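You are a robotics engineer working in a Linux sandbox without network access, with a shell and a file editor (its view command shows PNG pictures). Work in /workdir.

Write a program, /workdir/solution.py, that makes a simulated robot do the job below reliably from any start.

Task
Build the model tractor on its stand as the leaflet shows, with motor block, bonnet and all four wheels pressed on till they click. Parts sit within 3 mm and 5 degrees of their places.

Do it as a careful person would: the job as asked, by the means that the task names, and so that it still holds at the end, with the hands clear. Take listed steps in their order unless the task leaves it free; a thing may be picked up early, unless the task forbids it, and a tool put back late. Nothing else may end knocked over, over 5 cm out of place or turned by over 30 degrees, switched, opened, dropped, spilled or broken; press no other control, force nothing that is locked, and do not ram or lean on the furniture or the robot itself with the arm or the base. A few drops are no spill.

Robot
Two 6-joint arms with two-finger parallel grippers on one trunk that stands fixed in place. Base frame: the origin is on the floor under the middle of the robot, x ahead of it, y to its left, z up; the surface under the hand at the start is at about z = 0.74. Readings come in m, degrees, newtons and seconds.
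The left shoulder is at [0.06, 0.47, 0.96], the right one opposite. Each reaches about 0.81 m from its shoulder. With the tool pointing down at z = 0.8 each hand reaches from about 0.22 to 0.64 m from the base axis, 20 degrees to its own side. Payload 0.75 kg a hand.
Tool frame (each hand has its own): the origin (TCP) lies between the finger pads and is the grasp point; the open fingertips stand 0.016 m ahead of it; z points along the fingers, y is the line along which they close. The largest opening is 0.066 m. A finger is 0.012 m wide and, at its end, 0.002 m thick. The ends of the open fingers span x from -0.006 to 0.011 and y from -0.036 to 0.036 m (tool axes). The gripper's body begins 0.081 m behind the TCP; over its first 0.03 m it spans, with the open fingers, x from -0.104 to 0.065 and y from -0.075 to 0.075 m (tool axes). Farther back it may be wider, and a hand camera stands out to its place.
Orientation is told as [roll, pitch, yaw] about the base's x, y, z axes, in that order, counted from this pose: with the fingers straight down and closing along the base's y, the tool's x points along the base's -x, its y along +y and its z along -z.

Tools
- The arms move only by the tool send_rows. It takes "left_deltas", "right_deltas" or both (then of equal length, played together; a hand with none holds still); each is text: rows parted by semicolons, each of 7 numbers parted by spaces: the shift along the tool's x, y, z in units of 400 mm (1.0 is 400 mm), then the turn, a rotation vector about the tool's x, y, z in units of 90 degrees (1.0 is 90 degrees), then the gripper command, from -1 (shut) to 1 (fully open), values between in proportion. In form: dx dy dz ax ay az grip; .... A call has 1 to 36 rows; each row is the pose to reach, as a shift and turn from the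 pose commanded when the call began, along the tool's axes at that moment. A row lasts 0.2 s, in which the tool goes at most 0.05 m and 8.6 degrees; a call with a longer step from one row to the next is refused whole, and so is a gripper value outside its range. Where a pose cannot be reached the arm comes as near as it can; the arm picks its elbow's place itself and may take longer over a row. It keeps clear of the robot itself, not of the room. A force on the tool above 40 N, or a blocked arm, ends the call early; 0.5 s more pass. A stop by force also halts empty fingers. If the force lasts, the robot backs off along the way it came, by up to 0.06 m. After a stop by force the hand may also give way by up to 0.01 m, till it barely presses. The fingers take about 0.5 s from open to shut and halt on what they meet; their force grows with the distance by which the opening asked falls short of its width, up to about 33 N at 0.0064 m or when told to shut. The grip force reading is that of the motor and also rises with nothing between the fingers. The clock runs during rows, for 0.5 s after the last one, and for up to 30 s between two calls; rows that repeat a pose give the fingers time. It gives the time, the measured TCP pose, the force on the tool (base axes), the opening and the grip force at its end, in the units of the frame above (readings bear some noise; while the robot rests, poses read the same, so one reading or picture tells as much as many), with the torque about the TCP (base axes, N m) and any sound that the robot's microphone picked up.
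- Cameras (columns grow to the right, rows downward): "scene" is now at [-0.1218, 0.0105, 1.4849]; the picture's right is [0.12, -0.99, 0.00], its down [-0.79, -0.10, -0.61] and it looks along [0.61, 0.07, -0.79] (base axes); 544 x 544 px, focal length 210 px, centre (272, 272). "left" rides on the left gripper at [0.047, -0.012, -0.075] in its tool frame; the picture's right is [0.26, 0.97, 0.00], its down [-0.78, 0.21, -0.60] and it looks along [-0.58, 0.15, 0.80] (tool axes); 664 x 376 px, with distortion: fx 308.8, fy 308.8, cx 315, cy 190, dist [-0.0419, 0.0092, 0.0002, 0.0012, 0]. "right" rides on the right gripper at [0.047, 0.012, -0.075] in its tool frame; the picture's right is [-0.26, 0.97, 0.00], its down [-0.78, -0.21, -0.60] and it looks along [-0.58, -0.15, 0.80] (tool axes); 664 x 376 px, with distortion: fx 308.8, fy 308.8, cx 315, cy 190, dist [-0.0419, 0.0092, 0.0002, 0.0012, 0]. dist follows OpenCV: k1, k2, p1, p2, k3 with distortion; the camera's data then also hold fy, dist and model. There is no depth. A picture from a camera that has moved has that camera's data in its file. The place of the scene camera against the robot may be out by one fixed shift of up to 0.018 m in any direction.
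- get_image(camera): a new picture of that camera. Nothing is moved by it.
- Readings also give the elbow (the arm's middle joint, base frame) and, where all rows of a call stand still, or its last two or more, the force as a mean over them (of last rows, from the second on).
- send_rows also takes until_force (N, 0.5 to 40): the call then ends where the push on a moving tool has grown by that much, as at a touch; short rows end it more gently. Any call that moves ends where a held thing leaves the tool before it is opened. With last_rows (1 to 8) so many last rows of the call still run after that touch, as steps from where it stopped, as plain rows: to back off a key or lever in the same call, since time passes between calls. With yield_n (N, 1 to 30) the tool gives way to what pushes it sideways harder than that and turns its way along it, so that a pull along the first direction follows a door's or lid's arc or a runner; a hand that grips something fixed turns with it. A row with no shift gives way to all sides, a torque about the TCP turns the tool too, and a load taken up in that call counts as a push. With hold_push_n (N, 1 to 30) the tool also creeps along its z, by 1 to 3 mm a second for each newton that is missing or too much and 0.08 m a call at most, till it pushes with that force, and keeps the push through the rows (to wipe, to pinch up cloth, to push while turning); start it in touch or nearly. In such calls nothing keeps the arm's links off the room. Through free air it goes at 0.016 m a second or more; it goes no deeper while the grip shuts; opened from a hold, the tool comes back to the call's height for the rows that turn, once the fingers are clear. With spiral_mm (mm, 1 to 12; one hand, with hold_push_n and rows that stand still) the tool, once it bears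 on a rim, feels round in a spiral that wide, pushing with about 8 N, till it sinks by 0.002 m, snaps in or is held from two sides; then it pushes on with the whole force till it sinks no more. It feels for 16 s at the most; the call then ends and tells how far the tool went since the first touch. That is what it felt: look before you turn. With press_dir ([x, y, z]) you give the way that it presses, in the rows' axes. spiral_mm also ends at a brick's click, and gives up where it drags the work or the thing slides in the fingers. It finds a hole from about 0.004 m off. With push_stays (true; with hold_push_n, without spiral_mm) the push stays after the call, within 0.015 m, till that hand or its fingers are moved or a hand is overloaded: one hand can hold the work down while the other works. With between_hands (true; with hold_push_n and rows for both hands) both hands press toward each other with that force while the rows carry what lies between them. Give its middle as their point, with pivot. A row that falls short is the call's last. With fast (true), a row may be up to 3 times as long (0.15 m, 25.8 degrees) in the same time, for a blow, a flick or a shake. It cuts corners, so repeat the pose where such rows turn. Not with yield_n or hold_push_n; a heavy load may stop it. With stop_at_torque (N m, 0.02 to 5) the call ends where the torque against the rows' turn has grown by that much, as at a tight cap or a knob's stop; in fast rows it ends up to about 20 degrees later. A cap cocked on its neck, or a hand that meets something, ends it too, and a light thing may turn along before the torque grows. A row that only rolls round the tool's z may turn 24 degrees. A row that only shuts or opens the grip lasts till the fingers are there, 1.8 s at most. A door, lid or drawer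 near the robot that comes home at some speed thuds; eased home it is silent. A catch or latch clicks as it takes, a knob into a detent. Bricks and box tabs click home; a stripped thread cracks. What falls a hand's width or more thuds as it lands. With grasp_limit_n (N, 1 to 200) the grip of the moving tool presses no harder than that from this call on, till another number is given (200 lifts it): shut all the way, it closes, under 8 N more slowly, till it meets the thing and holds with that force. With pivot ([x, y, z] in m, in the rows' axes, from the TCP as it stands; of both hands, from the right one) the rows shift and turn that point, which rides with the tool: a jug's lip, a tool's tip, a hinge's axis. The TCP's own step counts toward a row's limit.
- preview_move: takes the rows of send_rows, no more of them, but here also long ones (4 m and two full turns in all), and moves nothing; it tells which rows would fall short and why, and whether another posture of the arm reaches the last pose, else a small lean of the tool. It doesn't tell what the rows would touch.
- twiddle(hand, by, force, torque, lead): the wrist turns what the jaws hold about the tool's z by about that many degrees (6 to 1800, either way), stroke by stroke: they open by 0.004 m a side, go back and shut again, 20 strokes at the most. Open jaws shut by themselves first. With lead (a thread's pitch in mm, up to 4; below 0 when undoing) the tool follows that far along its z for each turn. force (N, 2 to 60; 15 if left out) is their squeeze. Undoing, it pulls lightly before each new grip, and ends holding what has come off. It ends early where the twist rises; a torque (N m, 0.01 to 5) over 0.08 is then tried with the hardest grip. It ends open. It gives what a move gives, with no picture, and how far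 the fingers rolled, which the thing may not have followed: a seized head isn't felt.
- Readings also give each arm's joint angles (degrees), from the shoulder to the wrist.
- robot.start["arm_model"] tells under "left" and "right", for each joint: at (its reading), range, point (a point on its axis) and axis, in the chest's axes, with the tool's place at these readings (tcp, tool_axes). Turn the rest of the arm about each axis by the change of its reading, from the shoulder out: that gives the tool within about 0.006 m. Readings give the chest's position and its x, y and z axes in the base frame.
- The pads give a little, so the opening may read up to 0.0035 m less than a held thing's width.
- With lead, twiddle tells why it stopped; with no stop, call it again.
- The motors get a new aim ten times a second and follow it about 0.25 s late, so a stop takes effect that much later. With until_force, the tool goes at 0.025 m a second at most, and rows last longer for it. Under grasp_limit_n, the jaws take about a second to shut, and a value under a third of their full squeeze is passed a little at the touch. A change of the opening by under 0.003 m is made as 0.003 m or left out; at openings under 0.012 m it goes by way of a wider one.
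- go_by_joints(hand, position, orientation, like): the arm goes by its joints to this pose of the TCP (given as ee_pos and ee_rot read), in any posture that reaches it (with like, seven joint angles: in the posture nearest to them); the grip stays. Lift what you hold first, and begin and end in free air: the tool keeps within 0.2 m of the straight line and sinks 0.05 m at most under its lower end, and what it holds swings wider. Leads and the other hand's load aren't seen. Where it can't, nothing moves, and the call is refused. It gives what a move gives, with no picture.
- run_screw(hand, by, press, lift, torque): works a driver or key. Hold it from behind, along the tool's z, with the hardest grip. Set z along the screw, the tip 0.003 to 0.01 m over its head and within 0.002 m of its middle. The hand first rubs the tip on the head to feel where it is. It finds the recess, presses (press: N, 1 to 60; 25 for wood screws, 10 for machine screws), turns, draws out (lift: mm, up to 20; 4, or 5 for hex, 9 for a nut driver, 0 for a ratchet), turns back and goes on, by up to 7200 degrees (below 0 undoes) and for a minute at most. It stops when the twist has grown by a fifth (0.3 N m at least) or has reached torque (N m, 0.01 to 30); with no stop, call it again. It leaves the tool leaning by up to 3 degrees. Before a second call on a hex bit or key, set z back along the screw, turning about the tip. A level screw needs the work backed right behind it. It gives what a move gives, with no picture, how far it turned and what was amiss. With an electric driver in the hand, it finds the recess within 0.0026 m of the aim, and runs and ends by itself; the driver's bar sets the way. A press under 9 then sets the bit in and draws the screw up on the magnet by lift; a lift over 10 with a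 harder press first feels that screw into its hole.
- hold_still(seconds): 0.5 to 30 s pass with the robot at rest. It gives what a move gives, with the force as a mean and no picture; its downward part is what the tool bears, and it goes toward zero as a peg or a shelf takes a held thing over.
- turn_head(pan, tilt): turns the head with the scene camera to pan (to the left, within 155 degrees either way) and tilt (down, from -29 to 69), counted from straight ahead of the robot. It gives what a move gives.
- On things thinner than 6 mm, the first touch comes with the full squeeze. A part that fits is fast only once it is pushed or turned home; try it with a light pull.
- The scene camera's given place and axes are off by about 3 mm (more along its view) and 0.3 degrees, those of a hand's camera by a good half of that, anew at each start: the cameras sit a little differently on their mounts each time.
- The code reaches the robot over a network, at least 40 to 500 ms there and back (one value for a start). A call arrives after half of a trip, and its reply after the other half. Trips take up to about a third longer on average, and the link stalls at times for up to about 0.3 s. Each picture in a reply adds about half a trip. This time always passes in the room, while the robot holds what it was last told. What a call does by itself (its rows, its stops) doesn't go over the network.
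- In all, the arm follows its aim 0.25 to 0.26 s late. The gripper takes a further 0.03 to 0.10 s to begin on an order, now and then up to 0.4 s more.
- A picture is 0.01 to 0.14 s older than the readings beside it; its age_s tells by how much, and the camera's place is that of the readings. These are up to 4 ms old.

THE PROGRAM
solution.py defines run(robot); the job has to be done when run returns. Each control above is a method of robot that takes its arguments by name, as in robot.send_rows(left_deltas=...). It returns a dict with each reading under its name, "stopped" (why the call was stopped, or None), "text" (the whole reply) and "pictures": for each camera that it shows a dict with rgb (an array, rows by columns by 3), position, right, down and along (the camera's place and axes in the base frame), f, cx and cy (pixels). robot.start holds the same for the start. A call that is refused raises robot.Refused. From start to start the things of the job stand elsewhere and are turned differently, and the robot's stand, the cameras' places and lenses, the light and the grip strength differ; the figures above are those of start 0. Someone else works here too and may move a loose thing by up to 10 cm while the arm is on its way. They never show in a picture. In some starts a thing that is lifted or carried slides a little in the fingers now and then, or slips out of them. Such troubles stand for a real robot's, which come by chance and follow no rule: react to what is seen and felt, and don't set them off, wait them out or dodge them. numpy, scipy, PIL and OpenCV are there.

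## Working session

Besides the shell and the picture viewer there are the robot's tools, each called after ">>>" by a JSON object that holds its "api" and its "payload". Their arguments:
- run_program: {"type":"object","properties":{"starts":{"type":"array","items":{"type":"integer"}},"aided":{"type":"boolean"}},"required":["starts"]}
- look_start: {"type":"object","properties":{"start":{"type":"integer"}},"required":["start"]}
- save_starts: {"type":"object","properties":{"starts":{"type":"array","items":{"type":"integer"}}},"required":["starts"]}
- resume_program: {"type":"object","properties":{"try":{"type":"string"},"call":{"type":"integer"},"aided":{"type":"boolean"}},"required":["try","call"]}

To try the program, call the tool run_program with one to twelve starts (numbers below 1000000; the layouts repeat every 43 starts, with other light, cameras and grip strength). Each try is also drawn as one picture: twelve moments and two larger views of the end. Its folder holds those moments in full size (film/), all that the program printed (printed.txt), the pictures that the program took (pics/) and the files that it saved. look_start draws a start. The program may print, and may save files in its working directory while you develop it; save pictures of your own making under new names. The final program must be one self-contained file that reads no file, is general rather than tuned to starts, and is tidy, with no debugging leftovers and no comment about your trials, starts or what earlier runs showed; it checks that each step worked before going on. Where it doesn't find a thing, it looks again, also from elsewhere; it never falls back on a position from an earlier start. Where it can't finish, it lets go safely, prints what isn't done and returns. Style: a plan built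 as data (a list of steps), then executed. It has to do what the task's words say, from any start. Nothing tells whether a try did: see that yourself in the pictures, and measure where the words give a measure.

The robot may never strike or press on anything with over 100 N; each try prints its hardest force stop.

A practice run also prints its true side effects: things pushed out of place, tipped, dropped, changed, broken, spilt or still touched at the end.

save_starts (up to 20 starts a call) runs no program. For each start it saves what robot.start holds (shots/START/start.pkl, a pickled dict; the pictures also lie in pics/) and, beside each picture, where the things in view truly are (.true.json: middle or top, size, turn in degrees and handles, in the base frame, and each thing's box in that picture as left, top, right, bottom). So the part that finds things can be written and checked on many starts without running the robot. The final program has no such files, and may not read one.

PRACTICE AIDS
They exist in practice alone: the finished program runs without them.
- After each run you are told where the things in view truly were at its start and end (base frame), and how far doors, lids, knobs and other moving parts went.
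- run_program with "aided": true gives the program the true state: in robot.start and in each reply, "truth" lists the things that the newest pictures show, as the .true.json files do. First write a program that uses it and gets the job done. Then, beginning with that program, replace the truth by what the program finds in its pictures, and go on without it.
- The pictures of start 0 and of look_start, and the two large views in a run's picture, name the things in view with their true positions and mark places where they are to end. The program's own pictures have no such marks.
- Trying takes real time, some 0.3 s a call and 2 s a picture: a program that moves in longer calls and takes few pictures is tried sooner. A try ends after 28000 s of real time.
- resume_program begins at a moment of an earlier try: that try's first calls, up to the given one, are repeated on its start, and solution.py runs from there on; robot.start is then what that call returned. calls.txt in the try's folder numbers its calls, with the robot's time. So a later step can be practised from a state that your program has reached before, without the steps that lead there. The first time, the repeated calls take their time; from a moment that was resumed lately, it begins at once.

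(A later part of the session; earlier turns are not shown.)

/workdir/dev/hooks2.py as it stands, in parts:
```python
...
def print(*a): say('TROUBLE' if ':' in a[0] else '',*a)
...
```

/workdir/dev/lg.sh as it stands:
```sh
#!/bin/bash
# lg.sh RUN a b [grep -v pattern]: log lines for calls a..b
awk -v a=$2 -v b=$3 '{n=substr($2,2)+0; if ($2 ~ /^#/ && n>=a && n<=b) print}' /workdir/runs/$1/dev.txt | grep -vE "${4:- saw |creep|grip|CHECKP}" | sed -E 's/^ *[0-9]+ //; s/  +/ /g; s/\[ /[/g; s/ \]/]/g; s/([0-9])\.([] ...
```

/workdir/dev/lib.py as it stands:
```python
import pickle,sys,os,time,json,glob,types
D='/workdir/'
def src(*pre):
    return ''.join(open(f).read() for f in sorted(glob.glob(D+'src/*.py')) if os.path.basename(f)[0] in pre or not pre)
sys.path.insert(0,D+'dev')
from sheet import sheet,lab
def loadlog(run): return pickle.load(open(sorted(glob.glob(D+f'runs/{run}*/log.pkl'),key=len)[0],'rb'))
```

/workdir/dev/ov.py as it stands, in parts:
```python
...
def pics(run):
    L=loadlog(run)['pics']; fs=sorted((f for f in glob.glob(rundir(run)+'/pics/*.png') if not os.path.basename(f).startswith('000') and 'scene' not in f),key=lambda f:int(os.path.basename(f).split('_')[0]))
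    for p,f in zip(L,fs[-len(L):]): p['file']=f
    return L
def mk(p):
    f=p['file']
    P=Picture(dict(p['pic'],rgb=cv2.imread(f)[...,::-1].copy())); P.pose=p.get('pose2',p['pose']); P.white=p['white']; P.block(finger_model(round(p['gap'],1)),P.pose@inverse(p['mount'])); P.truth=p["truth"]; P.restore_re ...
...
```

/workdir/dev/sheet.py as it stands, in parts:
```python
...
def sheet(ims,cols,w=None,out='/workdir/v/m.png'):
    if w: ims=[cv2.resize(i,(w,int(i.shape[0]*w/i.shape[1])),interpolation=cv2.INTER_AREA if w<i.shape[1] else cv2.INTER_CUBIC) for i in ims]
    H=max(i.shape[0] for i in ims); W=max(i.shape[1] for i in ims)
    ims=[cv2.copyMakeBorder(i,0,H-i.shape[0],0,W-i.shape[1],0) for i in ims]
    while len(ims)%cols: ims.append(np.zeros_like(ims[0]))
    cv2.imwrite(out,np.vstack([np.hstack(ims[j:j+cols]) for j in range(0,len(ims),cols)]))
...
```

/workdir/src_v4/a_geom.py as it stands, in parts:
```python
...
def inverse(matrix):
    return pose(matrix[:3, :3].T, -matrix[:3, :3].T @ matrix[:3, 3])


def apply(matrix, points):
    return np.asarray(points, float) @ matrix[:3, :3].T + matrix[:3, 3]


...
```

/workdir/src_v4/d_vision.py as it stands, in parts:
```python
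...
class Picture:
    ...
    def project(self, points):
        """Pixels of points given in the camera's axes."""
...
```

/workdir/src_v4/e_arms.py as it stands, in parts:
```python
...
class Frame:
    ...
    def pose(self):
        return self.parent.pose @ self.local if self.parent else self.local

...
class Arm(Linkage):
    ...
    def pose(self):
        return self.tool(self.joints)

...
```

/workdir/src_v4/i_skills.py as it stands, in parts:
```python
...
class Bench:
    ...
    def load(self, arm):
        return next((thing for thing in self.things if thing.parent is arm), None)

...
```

```bash
cd /workdir; for s in 0 3 4 5 9 12 19 26 28 38; do echo "=== $s"; awk '/===== (6|7) /{p=1} /===== (8|9|10) /{p=0} p' runs/015_start$s/dev.txt | grep -E "FITTING|brace|f.push (9|1|2)|f.engage|f.press_home|passed" | sed -E 's/^ *[0-9]+ //; s/  +/ /g; s/\[ /[/g; s/ \]/]/g; s/([0-9])\.([] ])/\1\2/g; s/ cpu[0-9.]+//' | awk '/f.push/{gsub(/\[|\]/," "); printf " %s:%s", $3,$6; if ($0 ~ /CLICK/) printf " CLICK"; next} /f.engage/{printf " eng %s %s", $3,$6; next} /press_home/{print "";next} /passed/{printf " STOP"; next} /brace/{printf " B%s,%s %s %s %s", $3,$4,$6,$7,$8; next} {print "\n" $0}' | grep -v "^$"; done | cut -c1-220
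```

```text
=== 0
#226 FITTING rear wheel right z [-0 -0.02 -1] x [-1 0 0]
 B[-61,-52 [-0 -0.5 -0.87] eng True 1.9] 9:-0.1 12:-4.3 15:-7.2
#280 FITTING rear wheel right z [0.01 0.01 -1] x [-1 -0 -0]
 B[-61,-52 [-0 -0.5 -0.87] eng True 7.3] 9:0.3 12:-0.4 15:-1.9 18:-3 21:-4.7
 B[-61,-52 [-0 -0.5 -0.87] eng True 1.4] 9:0.5 12:0.4 15:-1 18:-2.3 STOP 21:-2.5 24:-11.5
 STOP
#364 FITTING rear wheel right z [-0.01 0.02 -1] x [-1 -0 0]
 STOP STOP
=== 3
#263 FITTING rear wheel left z [-0.01 -0 -1] x [-1 0.1 0]
 B[-61,-52 [0 0.5 -0.87] eng True 1.4] 9:-2.4 12:-6.8
#318 FITTING rear wheel left z [-0 0.01 -1] x [-1 0.1 0]
 B[-61,-52 [0 0.5 -0.87] eng True 1.7] 9:-0.1 12:-0.4 15:-1.8 18:-2.3 STOP 21:-1.7 24:-15.1 CLICK
 STOP
#364 FITTING rear wheel right z [0 -0 -1] x [-1 0.1 -0]
 STOP
#388 FITTING rear wheel right z [-0.01 0 -1] x [-1 -0 0]
 B[-11,52 [-0.25 -0.43 -0.87] eng True 2.4] 9:1.2 12:0.7 15:-0.2 18:-2.7 STOP 21:-9.4
#444 FITTING rear wheel right z [0 -0.02 -1] x [-1 0 -0]
 B[-11,52 [-0.25 -0.43 -0.87] eng True 2.1] 9:-0.7 12:-10.6
=== 4
#347 FITTING rear wheel right z [-0.02 -0.01 -1] x [-0.9 0.4 0]
 B[-61,-52 [-0 -0.5 -0.87] eng False 18.7] B[-61,-52 [-0 -0.5 -0.87] eng True 1.7] 9:-0.9 12:-5.5
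#420 FITTING rear wheel right z [-0.01 -0.01 -1] x [-0.9 0.3 0]
 B[-61,-52 [-0 -0.5 -0.87] eng True 1.6] 9:0.5 12:-0.9 STOP 15:-0.7 18:-10.7
#477 FITTING rear wheel right z [0 0.02 -1] x [1 -0.3 -0]
 B[-61,-52 [-0 -0.5 -0.87] eng False 18.2] B[-61,-52 [-0 -0.5 -0.87] eng False 16.3] B[-61,-52 [-0 -0.5 -0.87] eng False 18.1] B[-61,-52 [-0 -0.5 -0.87] eng False 17.9]
=== 5
#258 FITTING rear wheel right z [-0 0.01 -1] x [-1 -0 0]
 B[-61,-52 [-0 -0.5 -0.87] eng True 2.4] 9:0.9 12:-1.1 15:-6.5
=== 9
#239 FITTING rear wheel right z [-0.01 -0.01 -1] x [-1 0.1 0]
 B[-61,-52 [-0 -0.5 -0.87] eng True 1.6] 9:0.9 12:0.2 15:-1 18:-1.8 STOP 21:-1.1 24:-11.2
#310 FITTING rear wheel left z [0.27 0 -0.96] x [1 -0 0.3]
 eng True 0.5] 9:-3.4 12:-13
=== 12
#282 FITTING rear wheel left z [-0.02 -0.02 -1] x [-1 0.1 0]
 B[-61,-52 [0 0.5 -0.87] eng True 1] 9:-0.1 12:-4.4 15:-9.8
 STOP
#338 FITTING rear wheel left z [0 -0.02 -1] x [-1 -0 -0]
 eng True 2.5] 9:0.4 12:-3.6 15:-13.1
#396 FITTING rear wheel right z [0 0.01 -1] x [-1 -0.1 -0]
 B[-61,52 [-0 -0.5 -0.87] eng True 2.2] 9:-1.9 12:-6
#450 FITTING rear wheel right z [-0 -0 -1] x [-1 0 0]
 B[-61,52 [-0.25 -0.43 -0.87] eng True 2.2] 9:0.4 12:-3.4 15:-9.2
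#505 FITTING rear wheel right z [0 0.01 -1] x [-1 0.1 -0]
 B[-61,52 [-0.25 -0.43 -0.87] eng True 1.6] 9:0.6 12:-0.6 15:-1 CLICK
=== 19
#244 FITTING rear wheel right z [-0.02 0 -1] x [1 0 -0]
 B[-61,-52 [-0 -0.5 -0.87] eng True 1.3] 9:0 12:-2.7 15:-8.4
=== 26
#342 FITTING rear wheel left z [0.01 0 -1] x [-0 1 0]
 B[-36,-52 [0.43 0.25 -0.87] eng True 0.9] 9:-2.2 12:-3.7 15:-5.3
 B[-36,-52 [0.43 0.25 -0.87] eng True 5.1] 9:-6 12:-12
#422 FITTING rear wheel left z [0 0 -1] x [-0.1 1 0]
 B[14,-52 [0.22 0.13 -0.97] eng True 1] 9:-1.4 12:-2 15:-3.4 18:-7.5 CLICK
#463 FITTING rear wheel right z [-0.02 0.01 -1] x [-0.1 1 0]
 eng True 1.4] 9:1.2 12:-3 15:-15.6
#512 FITTING rear wheel right z [-0.01 0 -1] x [-0.1 1 0]
 eng True 12.4]
#558 FITTING rear wheel right z [0 0.01 -1] x [0 1 0]
 eng True 12.6] eng True 6.8] eng True 7.6] eng True 3.4]
=== 28
#369 FITTING rear wheel right z [0 0.01 -1] x [-1 -0 -0]
 B[-61,-52 [-0 -0.5 -0.87] eng True 2.3] 9:1.1 12:0.8 15:-0.9 18:-1.7 CLICK
#414 FITTING rear wheel left z [0.01 0 -1] x [-1 0 -0]
 eng True 1.2] 9:-0.8 12:-4.3 15:-10.8
 STOP STOP
#460 FITTING rear wheel left z [0.02 0 -1] x [-1 0 -0]
 STOP
#492 FITTING rear wheel left z [-0 0 -1] x [1 -0 -0]
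=== 38
#291 FITTING rear wheel right z [-0.01 -0.01 -1] x [1 -0 -0]
 B[-61,-52 [-0.25 -0.43 -0.87] eng True 2.7] 9:-0.3 12:-3.7 15:-9.3
#348 FITTING rear wheel right z [0.27 -0.02 -0.96] x [-1 -0 -0.3]
 B[-61,-52 [-0.25 -0.43 -0.87] eng True 3.1] 9:-0.4 12:-6.5
#426 FITTING rear wheel left z [0.01 0.02 -1] x [-1 -0.1 -0]
 B[-36,52 [0 0.5 -0.87] eng True 2] 9:0.3 12:-0.5 15:-1.7 18:-2.2 21:-2.8 24:-3.5 STOP 27:-2.3
 B[-36,52 [0 0.5 -0.87] eng True 1.4] 9:0.2 12:-0.3 15:-1.3 18:-1.9 21:-2.5 STOP 24:-1.9 27:-22.7
#512 FITTING rear wheel left z [-0.03 0.01 -1] x [-1 -0.1 0]
#552 FITTING rear wheel left z [-0.09 -0.03 -1] x [-1 -0.1 0.1]
 STOP
```

```bash
cd /workdir; cat src/c1_models.py
```

```text
# ---------------------------------------------------------------- the kit
# The tractor's axes: x to its front, y to its left, z up from the table under the middle of the stand.
# Each part has its origin on its socket face and goes on along its own -z.

SIDES = (1, -1)


def slab(x0, x1, half_width, z0, z1, colour, radius=0.0):
    return box(x0, x1, -half_width, half_width, z0, z1, colour, radius)


def socket(x, y, radius=2.7):
    return spot((x, y, 0), -Z, radius, 'black', 10)


def tube(points, radius, colour):
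    return [rod(a, b, radius, colour) for a, b in zip(points, points[1:])]


def chassis():
    solids = [slab(-105.0, 105.0, 62.0, 0, 8.0, 'blue', 0.4), slab(-9, 75.9, 12.9, 52.8, 66.0, 'frame', 1),
              slab(73, 96.5, 12.0, 48.6, 56.0, 'frame', 0.8), slab(-93.3, -8.7, 15.2, 52.1, 80.2, 'frame', 2.8),
              slab(-105.4, -93, 4.8, 56.0, 59.0, 'black', 0.5), slab(54.3, 62.3, 33.0, 44.0, 52.0, 'frame', 0.8),
              peg(5.0, 0, 66), peg(41.0, 0, 66, 4.0), peg(-54.6, 0, 80), peg(-66.6, 0, 80)]
    for x in (-61.0, 26.0):
        solids += [lathe((x, 0, 8), Z, [(0, 11.3), (4.8, 6.0)], 'steel', 20), rod((x, 0, 12), (x, 0, 53), 5.8, 'steel')]
    for side in SIDES:
        out = side * Y
        solids += [box(-75.0, -47.0, side * 13, side * 34.7, 74.3, 80.2, 'frame', 0.8),
                   box(-32.8, -8.4, side * 15, side * 32.5, 57.5, 59.9, 'black', 0.4),
                   lathe((-61, 0, 66), out, [(15, 10.7), (35.0, 8.0)], 'frame', 18),
                   lathe((-61, 0, 66), out, [(35, 6.0), (37.6, 6.0)], 'steel', 18),
                   lathe((58.3, 0, 48), out, [(32, 5.9), (35.0, 5.9)], 'steel', 18),
                   peg(-61, side * 38.0, 66, 3, 16.5, out), peg(58.3, side * 36.0, 48, 3, 9.6, out)]
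        solids += [peg(x, side * y, z) for x, y, z in ((64.3, 7.1, 66), (87.7, 6.6, 56), (-20.0, 6.8, 80),
                                                       (-86.3, 9.1, 80), (-69.1, 27.3, 80), (-53.0, 27.3, 80))]
    return solids


def motor():
    solids = [slab(-28.8, 28.8, 11.9, 0, 22.0, 'grey', 1.2), slab(-26.6, 26.6, 9.7, 20, 30.0, 'grey', 1.2),
              peg(15.0, 0, 30, 3.0), peg(-15.0, 0, 30, 2.0), socket(18, 0, 4.1), socket(-18, 0),
              rod((-20.8, 11.8, 19.1), (20.8, 11.8, 19.1), 2.1, 'copper'),
              rod((-23.7, 11.2, 7.0), (-8.0, 11.2, 7.0), 3.0, 'black'), rod((15.9, 11.3, 3.1), (15.9, 11.3, 12.4), 2.7, 'cream')]
    return solids + [rod((x, 11.8, 19), (x, 11.8, 25.2), 1.5, 'copper') for x in np.linspace(-19.3, 19.3, 4)]


def grille():
    solids = [slab(-7.7, 7.7, 15.0, 0, 30.0, 'cream', 1.2), slab(7.5, 8.6, 11.8, 3.2, 27.2, 'bars')]
    for side in SIDES:
        solids += [lathe((0, side * 18.2, 21.0), X, [(2.2, 0.7), (5.4, 3.3), (8.1, 3.6)], 'black'), socket(0, side * 7.1)]
    return solids


COLUMN = shift(-4.9, 0, 30) @ turn(Y, -24.2) @ shift(z=6.1)


def dash():
    column = [lathe((0, 0, 0), Z, [(-8, 4.1), (0, 4.1)], 'black'), peg(0, 0, 0)]
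    return [slab(-9.9, 9.9, 14.9, 0, 30.0, 'teal', 1.8), slab(-10.3, -9.9, 11.9, 17.2, 26.8, 'bars'),
            lathe((4.6, -8.7, 30), Z, [(0, 2.0), (1.6, 2.0)], 'steel'), socket(0, 6.8), socket(0, -6.8),
            *(solid.at(COLUMN) for solid in column)]


def bonnet():
    def section(x, half_width, height, radius):
        shoulder = [(x, half_width - radius + radius * np.cos(t), height - radius + radius * np.sin(t))
                    for t in np.radians([0, 30, 60, 90])]
        half = [(x, half_width, 0)] + shoulder
        return half + [(x, -y, z) for x, y, z in half[::-1]]

    sections = [section(-40.5, 16.0, 14.0, 5.6), section(34.0, 16.0, 14.0, 5.6), section(37.3, 15.5, 13.2, 5.6),
                section(39.7, 14.2, 11.0, 4.5), section(40.5, 12.4, 8.0, 2.8)]
    stripes = [box(-36.0, 32.0, side * 15.9, side * 16.4, 3.0, 5.5, 'cream') for side in SIDES]
    return [Solid(np.array(sections, float), 'teal'), peg(-16.3, -4.6, 14), peg(18.7, 4.6, 14),
            socket(6.5, 0, 3.2), socket(-23.5, 0, 2.2), *stripes]


def wheel(radius, width, rim, bevel):
    tread = [(0, radius - bevel), (bevel, radius), (width - bevel, radius), (width, radius - bevel)]
    return [lathe((0, 0, 0), Z, tread, 'black', 36), spot((0, 0, 0), -Z, rim, 'cream', 28),
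            spot((0, 0, width), Z, rim, 'cream', 28), spot((0, 0, -0.2), -Z, 3.1, 'black')]


def rear_wheel():
    return wheel(41.8, 21.0, 27.0, 4.0)


def front_wheel():
    return wheel(23.9, 13.0, 15.5, 2.6)


def ballast():
    plates = [box(-8.9, 8.9, y - 2.3, y + 2.3, 0, 17.8, 'yellow', 0.6) for y in np.linspace(-14.7, 14.7, 6)]
    return plates + [slab(-8.2, 8.2, 16, 0, 16.2, 'yellow'), socket(0, 6.6), socket(0, -6.6)]


def seat():
    back = slab(-2.5, 2.5, 13.8, 0, 17.0, 'brown', 1.9).at(shift(-12.3, 0, 18.0) @ turn(Y, -2.6))
    return [slab(-11.4, 11.4, 7.9, 0, 12.5, 'black', 0.8), slab(-13.1, 13.2, 15.0, 12.5, 18.6, 'brown', 2.5), back]


def mudguard():
    outer, inner = ([(r * np.sin(t), r * np.cos(t) - 13.8) for t in np.radians(np.linspace(-35.5, 35.5, 9))]
                    for r in (48.2, 46.6))
    roof = [prism([inner[i], outer[i], outer[i + 1], inner[i + 1]], 7.1, 24.6, 'teal') for i in range(8)]
    return [box(-13.9, 13.9, -7.1, 7.1, 0, 14.6, 'teal', 1), prism(inner + [(12.5, 0), (-12.5, 0)], 7.1, 8.9, 'teal'),
            lathe((0, 15.7, 34.4), Z, [(0, 1.9), (1.6, 1.9)], 'orange'), socket(8, 0), socket(-8, 0), *roof]


def roll_bar():
    half = [(16.1, 10), (16.1, 34.0), (21.6, 46.5), (21.6, 70.8), (19.8, 75.2), (15.4, 77.0)]
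    points = [(0, y, z) for y, z in half] + [(0, -y, z) for y, z in half[::-1]]
    return [slab(-5.0, 5.0, 19.1, 0, 10.8, 'black', 0.6), *tube(points, 2.8, 'black')]


def steering_wheel():
    rim = [(14.7 * np.cos(t), 14.7 * np.sin(t), 15.4) for t in np.linspace(0, 2 * np.pi, 19)]
    return [lathe((0, 0, 0), Z, [(0, 4.9), (11.7, 4.9)], 'black', 16), *tube(rim, 1.5, 'black')]


def air_cleaner():
    return [lathe((0, 0, 0), Z, [(0, 5.8), (15.2, 5.8)], 'red', 18), socket(0, 0),
            lathe((0, 0, 0), Z, [(15.1, 7.9), (20.4, 7.9), (21.4, 5.5), (22.0, 2)], 'red', 18)]


def exhaust():
    return [lathe((0, 0, 0), Z, [(0, 6.1), (27.4, 6.1), (30.9, 2.5)], 'pipe', 16),
            lathe((0, 0, 0), Z, [(30.9, 2.5), (47.6, 2.5)], 'pipe'), socket(0, 0)]


def fingers(gap):
    """Both fingers in the tool's axes."""
    tip, middle, root = ([(x0, inner, z), (x1, inner, z), (x1, outer, z), (x0, outer, z)] for z, x0, x1, inner, outer in
                         ((16.4, -2.0, 8.0, 0, 1.7), (-30, -18.5, 17.6, 4.5, 21.3), (-70, -33.0, 26.1, 8.3, 34.5)))
    finger = [Solid(np.array([tip, middle]), 'black'), Solid(np.array([middle, root]), 'black'),
              lathe((15.2, 6, -53.2), Y, [(0, 13.3), (18.9, 13.3)], 'black', 16)]
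    return [solid.at(np.diag([1, side, 1, 1]) @ shift(y=gap / 2)) for side in SIDES for solid in finger]


def hand(gap):
    """Fingers, rail, camera, motor housing and wrist."""
    return fingers(gap) + [slab(-36, 36, 78, -135, -70, 'black'), slab(25, 68, 28, -92, -60, 'black'),
                           slab(-108, -30, 35, -160, -81, 'black'), slab(-38, 38, 38, -240, -130, 'black')]
```

```bash
cd /workdir; dev/lg.sh 015_start0 339 392 "CHECKP|creep" 200 | head -50; echo; dev/lg.sh 015_start19 270 310 "CHECKP" 200 | head -50
```

```text
#339 grip 66.0 gap 66.0 0.1
#342 f.witness False [-4 -1.2 19.2] r[0.2 7.8 -3.6] F [6 11 -7] 
#343 >> stopped in row 9 (right hand): the force on the tool passed its limit at 40 N (the readings are from after the stop); the commanded pose is now the measured one
#343 TROUBLE fit the left rear wheel: the chassis is not where it was
#346 grip 66.0 gap 65.7 0.1
#351 ways 8073/0.45 7220/0.45
#356 saw r rear wheel 0.45 88 [-0 -0 -0] [0.4 0.2 -0.1]
#356 < inspect True rear wheel@[410 -339 807] tilt90 yaw156 TRUE[-1 -3 -1] tilt92 yaw-92
#356 < pick Hold(0 right w21 tcp[415 -341 848] z[0.12 -0.05 -0.99] x[-0.9 0.4 -0.1] inpart z[-1 -0.3 0] y[0 0 -1] p[41 0 10])
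#358 saw r rear wheel 0.5 147 [0.7 -2.1 -0.8] [-0.6 1 -0.3]
#362 grip 0 gap 21.5 33.8
#362 < pick rear wheel@[409 -338 809] tilt91 yaw155
#364 saw r rear wheel 0.35 171 [-0.1 0.9 0.5] [1.6 0.8 0.7]
#364 FITTING rear wheel right z [-0.01 0.02 -1] x [-1 -0 0]
#367 >> stopped in row 8 (right hand): the force on the tool passed its limit at 40 N (the readings are from after the stop); the commanded pose is now the measured one
#367 TROUBLE fit the left rear wheel: the hand was held up on its way
#369 >> stopped in row 7 (right hand): the force on the tool passed its limit at 40 N (the readings are from after the stop); the commanded pose is now the measured one
#369 FAILED fit the left rear wheel
#369 ===== 7 fit the right rear wheel
#370 grip 66.0 gap 66.0 0.1
#375 ways -578/0.05 -694/0.05
#375 < inspect False rear wheel@[384 -172 868] tilt89 yaw-83 TRUE[50 -42 -117] tilt180 yaw9
#383 < sightings rear wheel [435 -210 751] 8371/0.48
#387 ways 8390/0.48 7151/0.49
#391 saw r rear wheel 0.48 221 [0.1 0 -0.1] [0.8 0.1 -0]
#391 < inspect True rear wheel@[435 -211 751] tilt1 yaw149 TRUE[-1 -3 0] tilt180 yaw9
#391 < pick NOHOLD
#391 TROUBLE fit the right rear wheel: there is no way to take the rear wheel

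#272 saw r rear wheel 0.45 157 [0.3 0.2 -0] [0 -0.1 -0.6]
#272 NOT SEEN right chassis
#272 f.watch False [-1.2 2.5 31.6] r[-1.4 -0.7 -0.7] F [8 9 -5] 
#273 grip 66.0 gap 66.0 0.2
#276 f.witness False [-4 1.1 31.4] r[-1.6 -0.3 -0.6] F [4 4 -4] 
#278 saw r rear wheel 0.53 155 [0.1 0 -0] [-0 -0 -0.2]
#279 creep [-0.9 0.3 0.7] 0.3
#280 creep [2.1 -0.1 1.7] 0.6
#282 grip 38 gap 37.8 0.2
#283 < put rear wheel@[420 -308 796] tilt89 yaw-179
#283 TROUBLE fit the left rear wheel: the chassis is not where it was
#285 grip 66.0 gap 65.7 0.0
#287 saw r chassis 0.37 909 [-2 -6.7 -0.7] [0.3 -0.1 3.7]
#287 < refind_chassis
#291 ways 9269/0.50 5717/0.48
#291 saw r rear wheel 0.48 170 [-0.2 0 0.1] [-0.4 -0.8 0.1]
#291 < inspect True rear wheel@[413 -261 762] tilt4 yaw5 TRUE[-5 -3 1] tilt4 yaw-174
#291 < pick NOHOLD
#291 TROUBLE fit the left rear wheel: there is no way to take the rear wheel
#294 saw l chassis 0.39 836 [0.2 1.6 -1] [-0.1 0 0.1]
#294 < refind_chassis
#299 ways 11553/0.48 7412/0.45
#299 saw r rear wheel 0.53 235 [-0.2 0 -0.1] [-0.2 0.2 -0]
#299 < inspect True rear wheel@[413 -262 763] tilt4 yaw-174 TRUE[-5 -2 0] tilt4 yaw-174
#299 < pick NOHOLD
#299 TROUBLE fit the left rear wheel: there is no way to take the rear wheel
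#302 saw l chassis 0.4 849 [0 -0.6 -0.8] [-0.1 0 -0]
#302 < refind_chassis
#302 FAILED fit the left rear wheel
#302 ===== 7 fit the right rear wheel
#307 ways 11655/0.47 7389/0.45
#307 saw r rear wheel 0.52 236 [0.2 -0.1 -0.2] [0.2 -0.1 -0]
#307 < inspect True rear wheel@[413 -262 763] tilt4 yaw4 TRUE[-5 -2 0] tilt4 yaw-174
#307 < pick NOHOLD
#307 TROUBLE fit the right rear wheel: there is no way to take the rear wheel
#309 saw r chassis 0.37 896 [0.5 -1.3 -0.7] [0.2 -0.1 -0.1]
#309 < refind_chassis
```

```bash
cd /workdir; cat dev/hooks.py; cat dev/ov.py; ls runs/015_start19; grep -i -m3 -o ".\{80\}snap.\{80\}" runs/015_start12/*.txt | head
```

```text
# ================================================================ dev hooks
import builtins, pickle, time, os, sys, traceback, copy, glob
np.set_printoptions(precision=2, suppress=True, linewidth=170)
LOG = dict(calls=[], pics=[], fits=[], marks=[], base=0)
_out = open('dev.txt', 'w', buffering=1)
def ncall(): return LOG['base'] + len(LOG['calls'])
def say(*a):
    builtins.print('%4.0f #%d' % (LOG.get('t', 0), ncall()), *[np.round(x, 2) if isinstance(x, float) else x for x in a], file=_out)
class Proxy:
    def __init__(s, r): s.r = r; s.start = r.start; s.Refused = r.Refused; s.truth = {}; s.all_truth = []
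    def __getattr__(s, name):
        def call(**kw):
            rep = getattr(s.r, name)(**kw)
            LOG['calls'].append((name, kw, {k: v for k, v in rep.items() if k != 'pictures'}))
            LOG['t'] = rep.get('time_s', LOG.get('t', 0))
            if name != 'get_image': LOG['last'] = LOG['calls'][-1][2]
            if rep.get('truth') is not None: s.truth = rep['truth']; s.all_truth += list(s.truth)
            extra = [l for l in rep['text'].split('\n') if l.strip() and not l.startswith(('left_', 'right_', 'left joints', 'right joints', 'chest', 'time_s', 'head pan', 'stops so far'))]
            if extra and name != 'get_image': say('   >>', ' | '.join(extra)[:400])
            if name == 'get_image': LOG['pics'].append(dict(pic={k: v for k, v in rep['pictures'][kw['camera']].items() if k != 'rgb'}, cam=kw['camera'], truth=rep.get('truth'), call=ncall(), fits=[]))
            return rep
        return call
_develop = Rig.develop
def develop(self, arm, picture):
    _develop(self, arm, picture)
    if LOG['pics']: LOG['pics'][-1].update(pose=picture.pose, white=picture.white, gap=arm.gap, mount=arm.camera.local, read=arm.read, tool=arm.pose, other=(self.other(arm).pose, self.other(arm).gap))
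    picture.number = len(LOG['pics']) - 1
    return picture
Rig.develop = develop
_absorb = Belief.absorb
def absorb(self, viewer, frame, fit):
    exp, cov, _ = self.relation(viewer, frame); name = frame.kind.name if hasattr(frame, 'kind') else 'fingers'
    c = shift(*frame.model.middle) if hasattr(frame, 'model') else np.eye(4)
    d = untwist(inverse(exp @ c) @ fit.in_camera @ c)
    _absorb(self, viewer, frame, fit)
    if not fit.edges: return
    LOG['pics'][-1]['fits'].append((name, fit.in_camera, fit.support)); LOG['pics'][-1]['pose2'] = viewer.pose
    say('  saw', viewer.parent.name[0], name, fit.support, fit.edges, d[:3].round(1), np.degrees(d[3:]).round(1))
Belief.absorb = absorb
class Pk(pickle.Pickler):
    def persistent_id(s, o):
        if isinstance(o, Proxy): return 'robot'
        if isinstance(o, type) and globals().get(o.__name__) is o and o.__module__ == Rig.__module__: return o.__name__
        if isinstance(o, Kind): return next(k for k, v in globals().items() if v is o)
def checkpoint(state, tag):
    Pk(open(f'ck_{ncall()}.pkl', 'wb')).dump(state); say('CHECKPOINT', tag, ncall())
def restore(robot, run, call):
    class U(pickle.Unpickler):
        def persistent_load(s, k): return robot if k == 'robot' else globals()[k]
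    LOG['base'] = call
    return U(open(f'/workdir/runs/{run}/ck_{call}.pkl', 'rb')).load()
def guarded(fn):
    def run(robot):
        t = time.time(); c = time.process_time()
        try: fn(Proxy(robot))
        except Exception: say(traceback.format_exc()); builtins.print('EXC', traceback.format_exc()[-80:])
        finally:
            pickle.dump(LOG, open('log.pkl', 'wb')); say('real', time.time() - t, 'cpu', time.process_time() - c)
    return run
# ov.py RUN 'calls' cols width [raw]
import sys; sys.path.insert(0,'/workdir/dev')
from lib import *
exec(src()); np.set_printoptions(precision=1,suppress=True,linewidth=170)
KINDS={k.name:k for k in [CHASSIS,*EASIEST_FIRST]}
def rundir(run): return glob.glob(D+f'runs/{run}')[0]
def pics(run):
    L=loadlog(run)['pics']; fs=sorted((f for f in glob.glob(rundir(run)+'/pics/*.png') if not os.path.basename(f).startswith('000') and 'scene' not in f),key=lambda f:int(os.path.basename(f).split('_')[0]))
    for p,f in zip(L,fs[-len(L):]): p['file']=f
    return L
def mk(p):
    f=p['file']
    P=Picture(dict(p['pic'],rgb=cv2.imread(f)[...,::-1].copy())); P.pose=p.get('pose2',p['pose']); P.white=p['white']; P.block(finger_model(round(p['gap'],1)),P.pose@inverse(p['mount'])); P.truth=p["truth"]; P.restore_red(); return P
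def model_of(name,fitted):
    m=KINDS[name].model
    return Model(m.solids+[s.at(pl) for n,pl in fitted for s in KINDS[n].model.solids]) if fitted else m
def overlay(P,items,k=2):
    im=cv2.resize((255*(P.rgb[...,::-1].clip(0,255)/255)**.7).astype(np.uint8),None,fx=k,fy=k,interpolation=cv2.INTER_CUBIC)
    for model,inc,col in items:
        e=visible_edges(P,model,inc,spacing=3.5)
        for q in P.project(apply(inc,e.points)): cv2.circle(im,tuple(np.rint(((q+.5)*k-.5)*8).astype(int).tolist()),8,col,-1,cv2.LINE_AA,3)
    return im
if __name__=='__main__':
    run=sys.argv[1]; L={p['call']:p for p in pics(run)}; ims=[]
    for c in eval(sys.argv[2]):
        if c not in L: continue
        p=L[c]; P=mk(p)
        items=[] if len(sys.argv)>5 else [(model_of(n,f),after,((0,255,0) if n=='chassis' else (255,0,255)) if r else (0,0,255)) for n,before,after,r,f in p.get('tried',[])]
        ims.append(lab(overlay(P,items)[::-1,::-1].copy(),f"{c} {p['cam']}"))
    sheet(ims,int(sys.argv[3]),int(sys.argv[4]))
calls.txt
ck_144.pkl
ck_172.pkl
ck_199.pkl
ck_231.pkl
ck_302.pkl
ck_57.pkl
ck_77.pkl
dev.txt
film
film.png
log.pkl
pics
printed.txt
solution.py
```

```bash
cd /workdir; export OMP_NUM_THREADS=1 OPENBLAS_NUM_THREADS=1; dev/lg.sh 015_start19 232 244 "CHECKP" 200; python3 dev/ov.py 015_start19 '[234,235,236,238,244,278,289,291]' 3 600 raw; python3 - <<'E'
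import pickle
L=pickle.load(open('runs/015_start12/log.pkl','rb'))
for i,c in enumerate(L['calls']):
    t=c[2].get('text','')
    for l in t.split('\n'):
        if 'snap' in l or 'click' in l or 'sound' in l: print(i+1,l[:200])
E
```

```text
#232 grip 66.0 gap 65.4 0.1
#236 ways 12372/0.50 9575/0.49
#236 saw r rear wheel 0.49 225 [0.6 -0 -0.4] [-0.4 -0.5 -0.3]
#236 < inspect True rear wheel@[418 -308 791] tilt90 yaw-179 TRUE[-5 -3 0] tilt90 yaw-86
#236 < pick Hold(0 right w21 tcp[386 -309 808] z[0.04 -0 -1] x[1 0 0] inpart z[-0.3 1 -0] y[0 -0 1] p[35 -10 11])
#238 saw r rear wheel 0.58 124 [-0.2 0.1 0.4] [-0 -0.7 0]
#239 creep [-0 -1 0.5] 0.3
#240 creep [-0.5 0.6 -1.3] 0.3
#242 grip 0 gap 21.7 33.1
#242 < pick rear wheel@[418 -308 791] tilt89 yaw-178
#244 saw r rear wheel 0.49 161 [-0.5 -0.6 0.2] [0.2 -0 0.9]
#244 FITTING rear wheel right z [-0.02 0 -1] x [1 0 -0]
142 heard: snap
265 heard: snap
527 heard: snap
566 heard: snap
681 heard: snap
```

View /workdir/v/m.png

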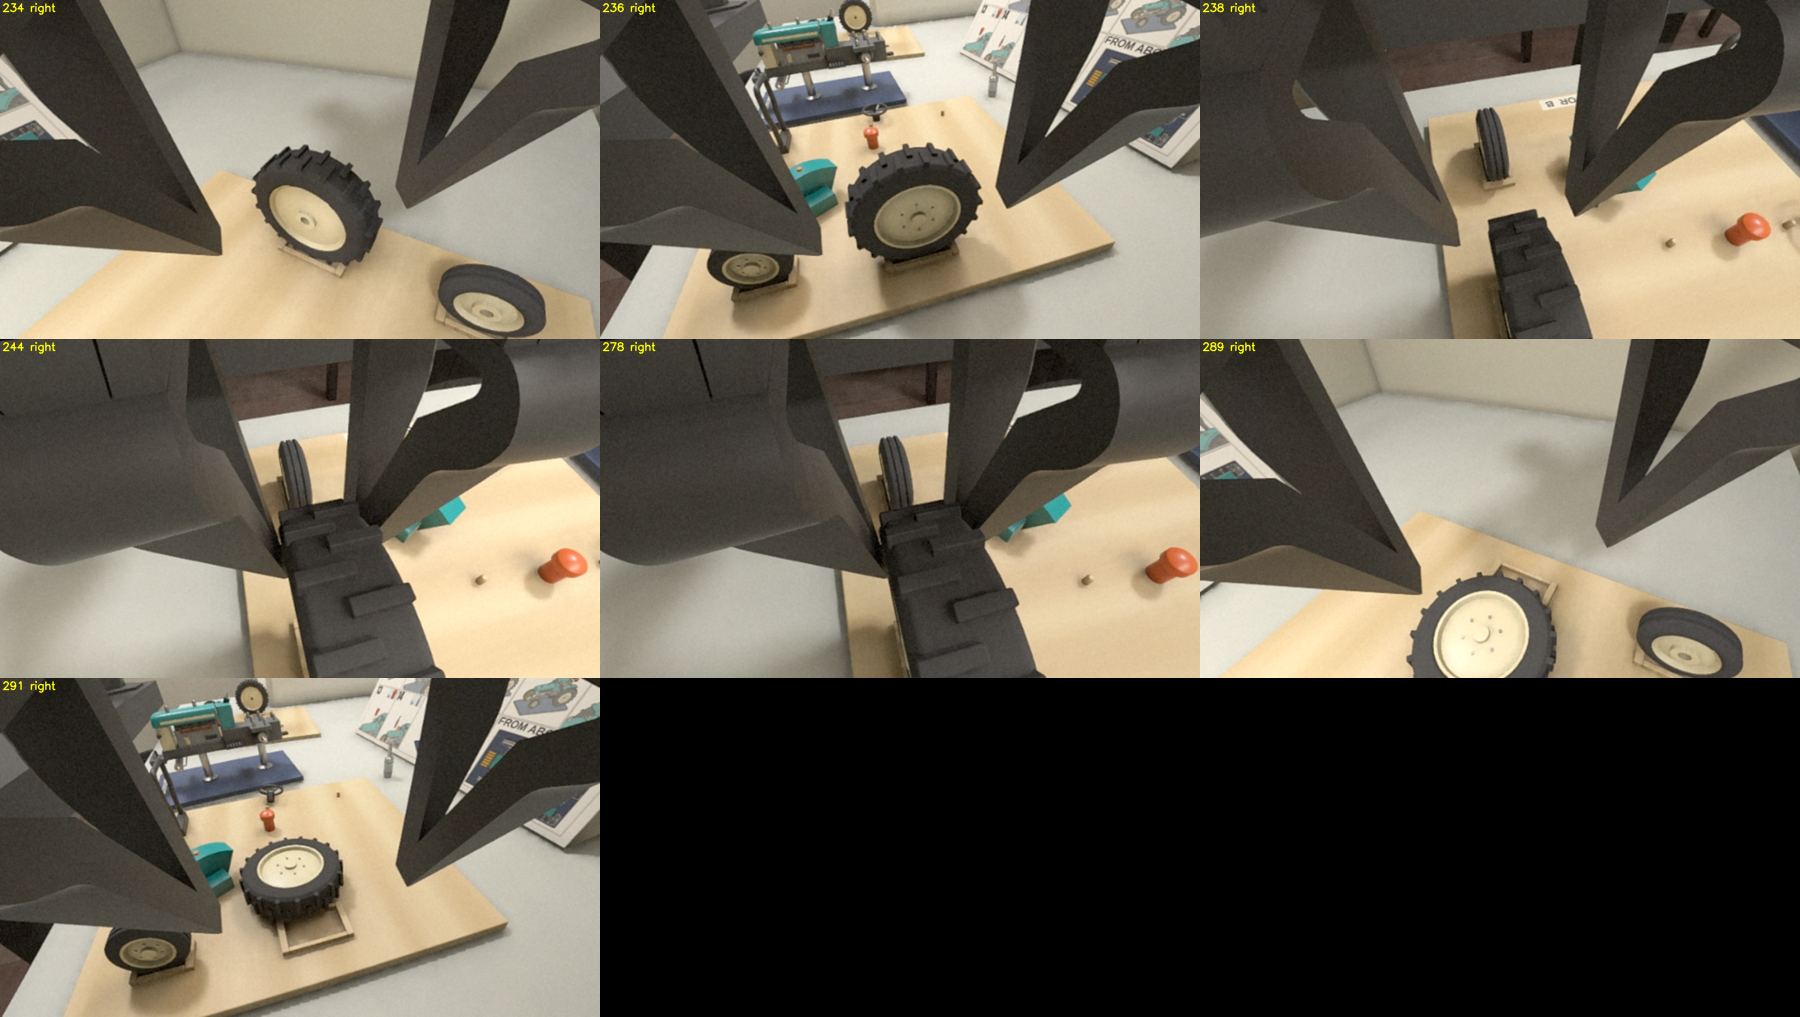

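```bash
cd /workdir; export OMP_NUM_THREADS=1 OPENBLAS_NUM_THREADS=1; cat > /tmp/z1.py <<'E'
import sys; sys.argv=['x']
exec(open('/workdir/dev/ov.py').read().split("if __name__")[0])
ims=[]
for run,calls in (('015_start19',[234,236,289,291]),('015_start0',[387,389,391]),('015_start5',[304,306,308])):
    L={p['call']:p for p in pics(run)}
    for c in calls:
        if c not in L: continue
        p=L[c]; P=mk(p)
        t=min((t for t in p['truth'] if t['name']=='rear tractor wheel'),key=lambda t:np.linalg.norm(np.array(t['centre'])*1000-P.pose[:3,3]))
        q=P.project(apply(inverse(P.pose),np.array([t['centre']])*1000))[0]
        im=cv2.getRectSubPix((255*(P.rgb[...,::-1].clip(0,255)/255)**.8).astype(np.uint8),(190,190),tuple(map(float,q)))
        ims.append(lab(cv2.resize(im,None,fx=2.4,fy=2.4,interpolation=cv2.INTER_CUBIC)[::-1,::-1].copy(),str(c)))
        print(c,t['size'],t.get('tilt'))
sheet(ims,4,456)
E
python3 /tmp/z1.py
```

```text
234 [0.083, 0.083, 0.022] 90
236 [0.083, 0.083, 0.022] 90
289 [0.083, 0.083, 0.022] 4
291 [0.083, 0.083, 0.022] 4
387 [0.083, 0.083, 0.022] 180
389 [0.083, 0.083, 0.022] 180
391 [0.083, 0.083, 0.022] 180
304 [0.083, 0.083, 0.022] 169
306 [0.083, 0.083, 0.022] 169
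308 [0.083, 0.083, 0.022] 169
```

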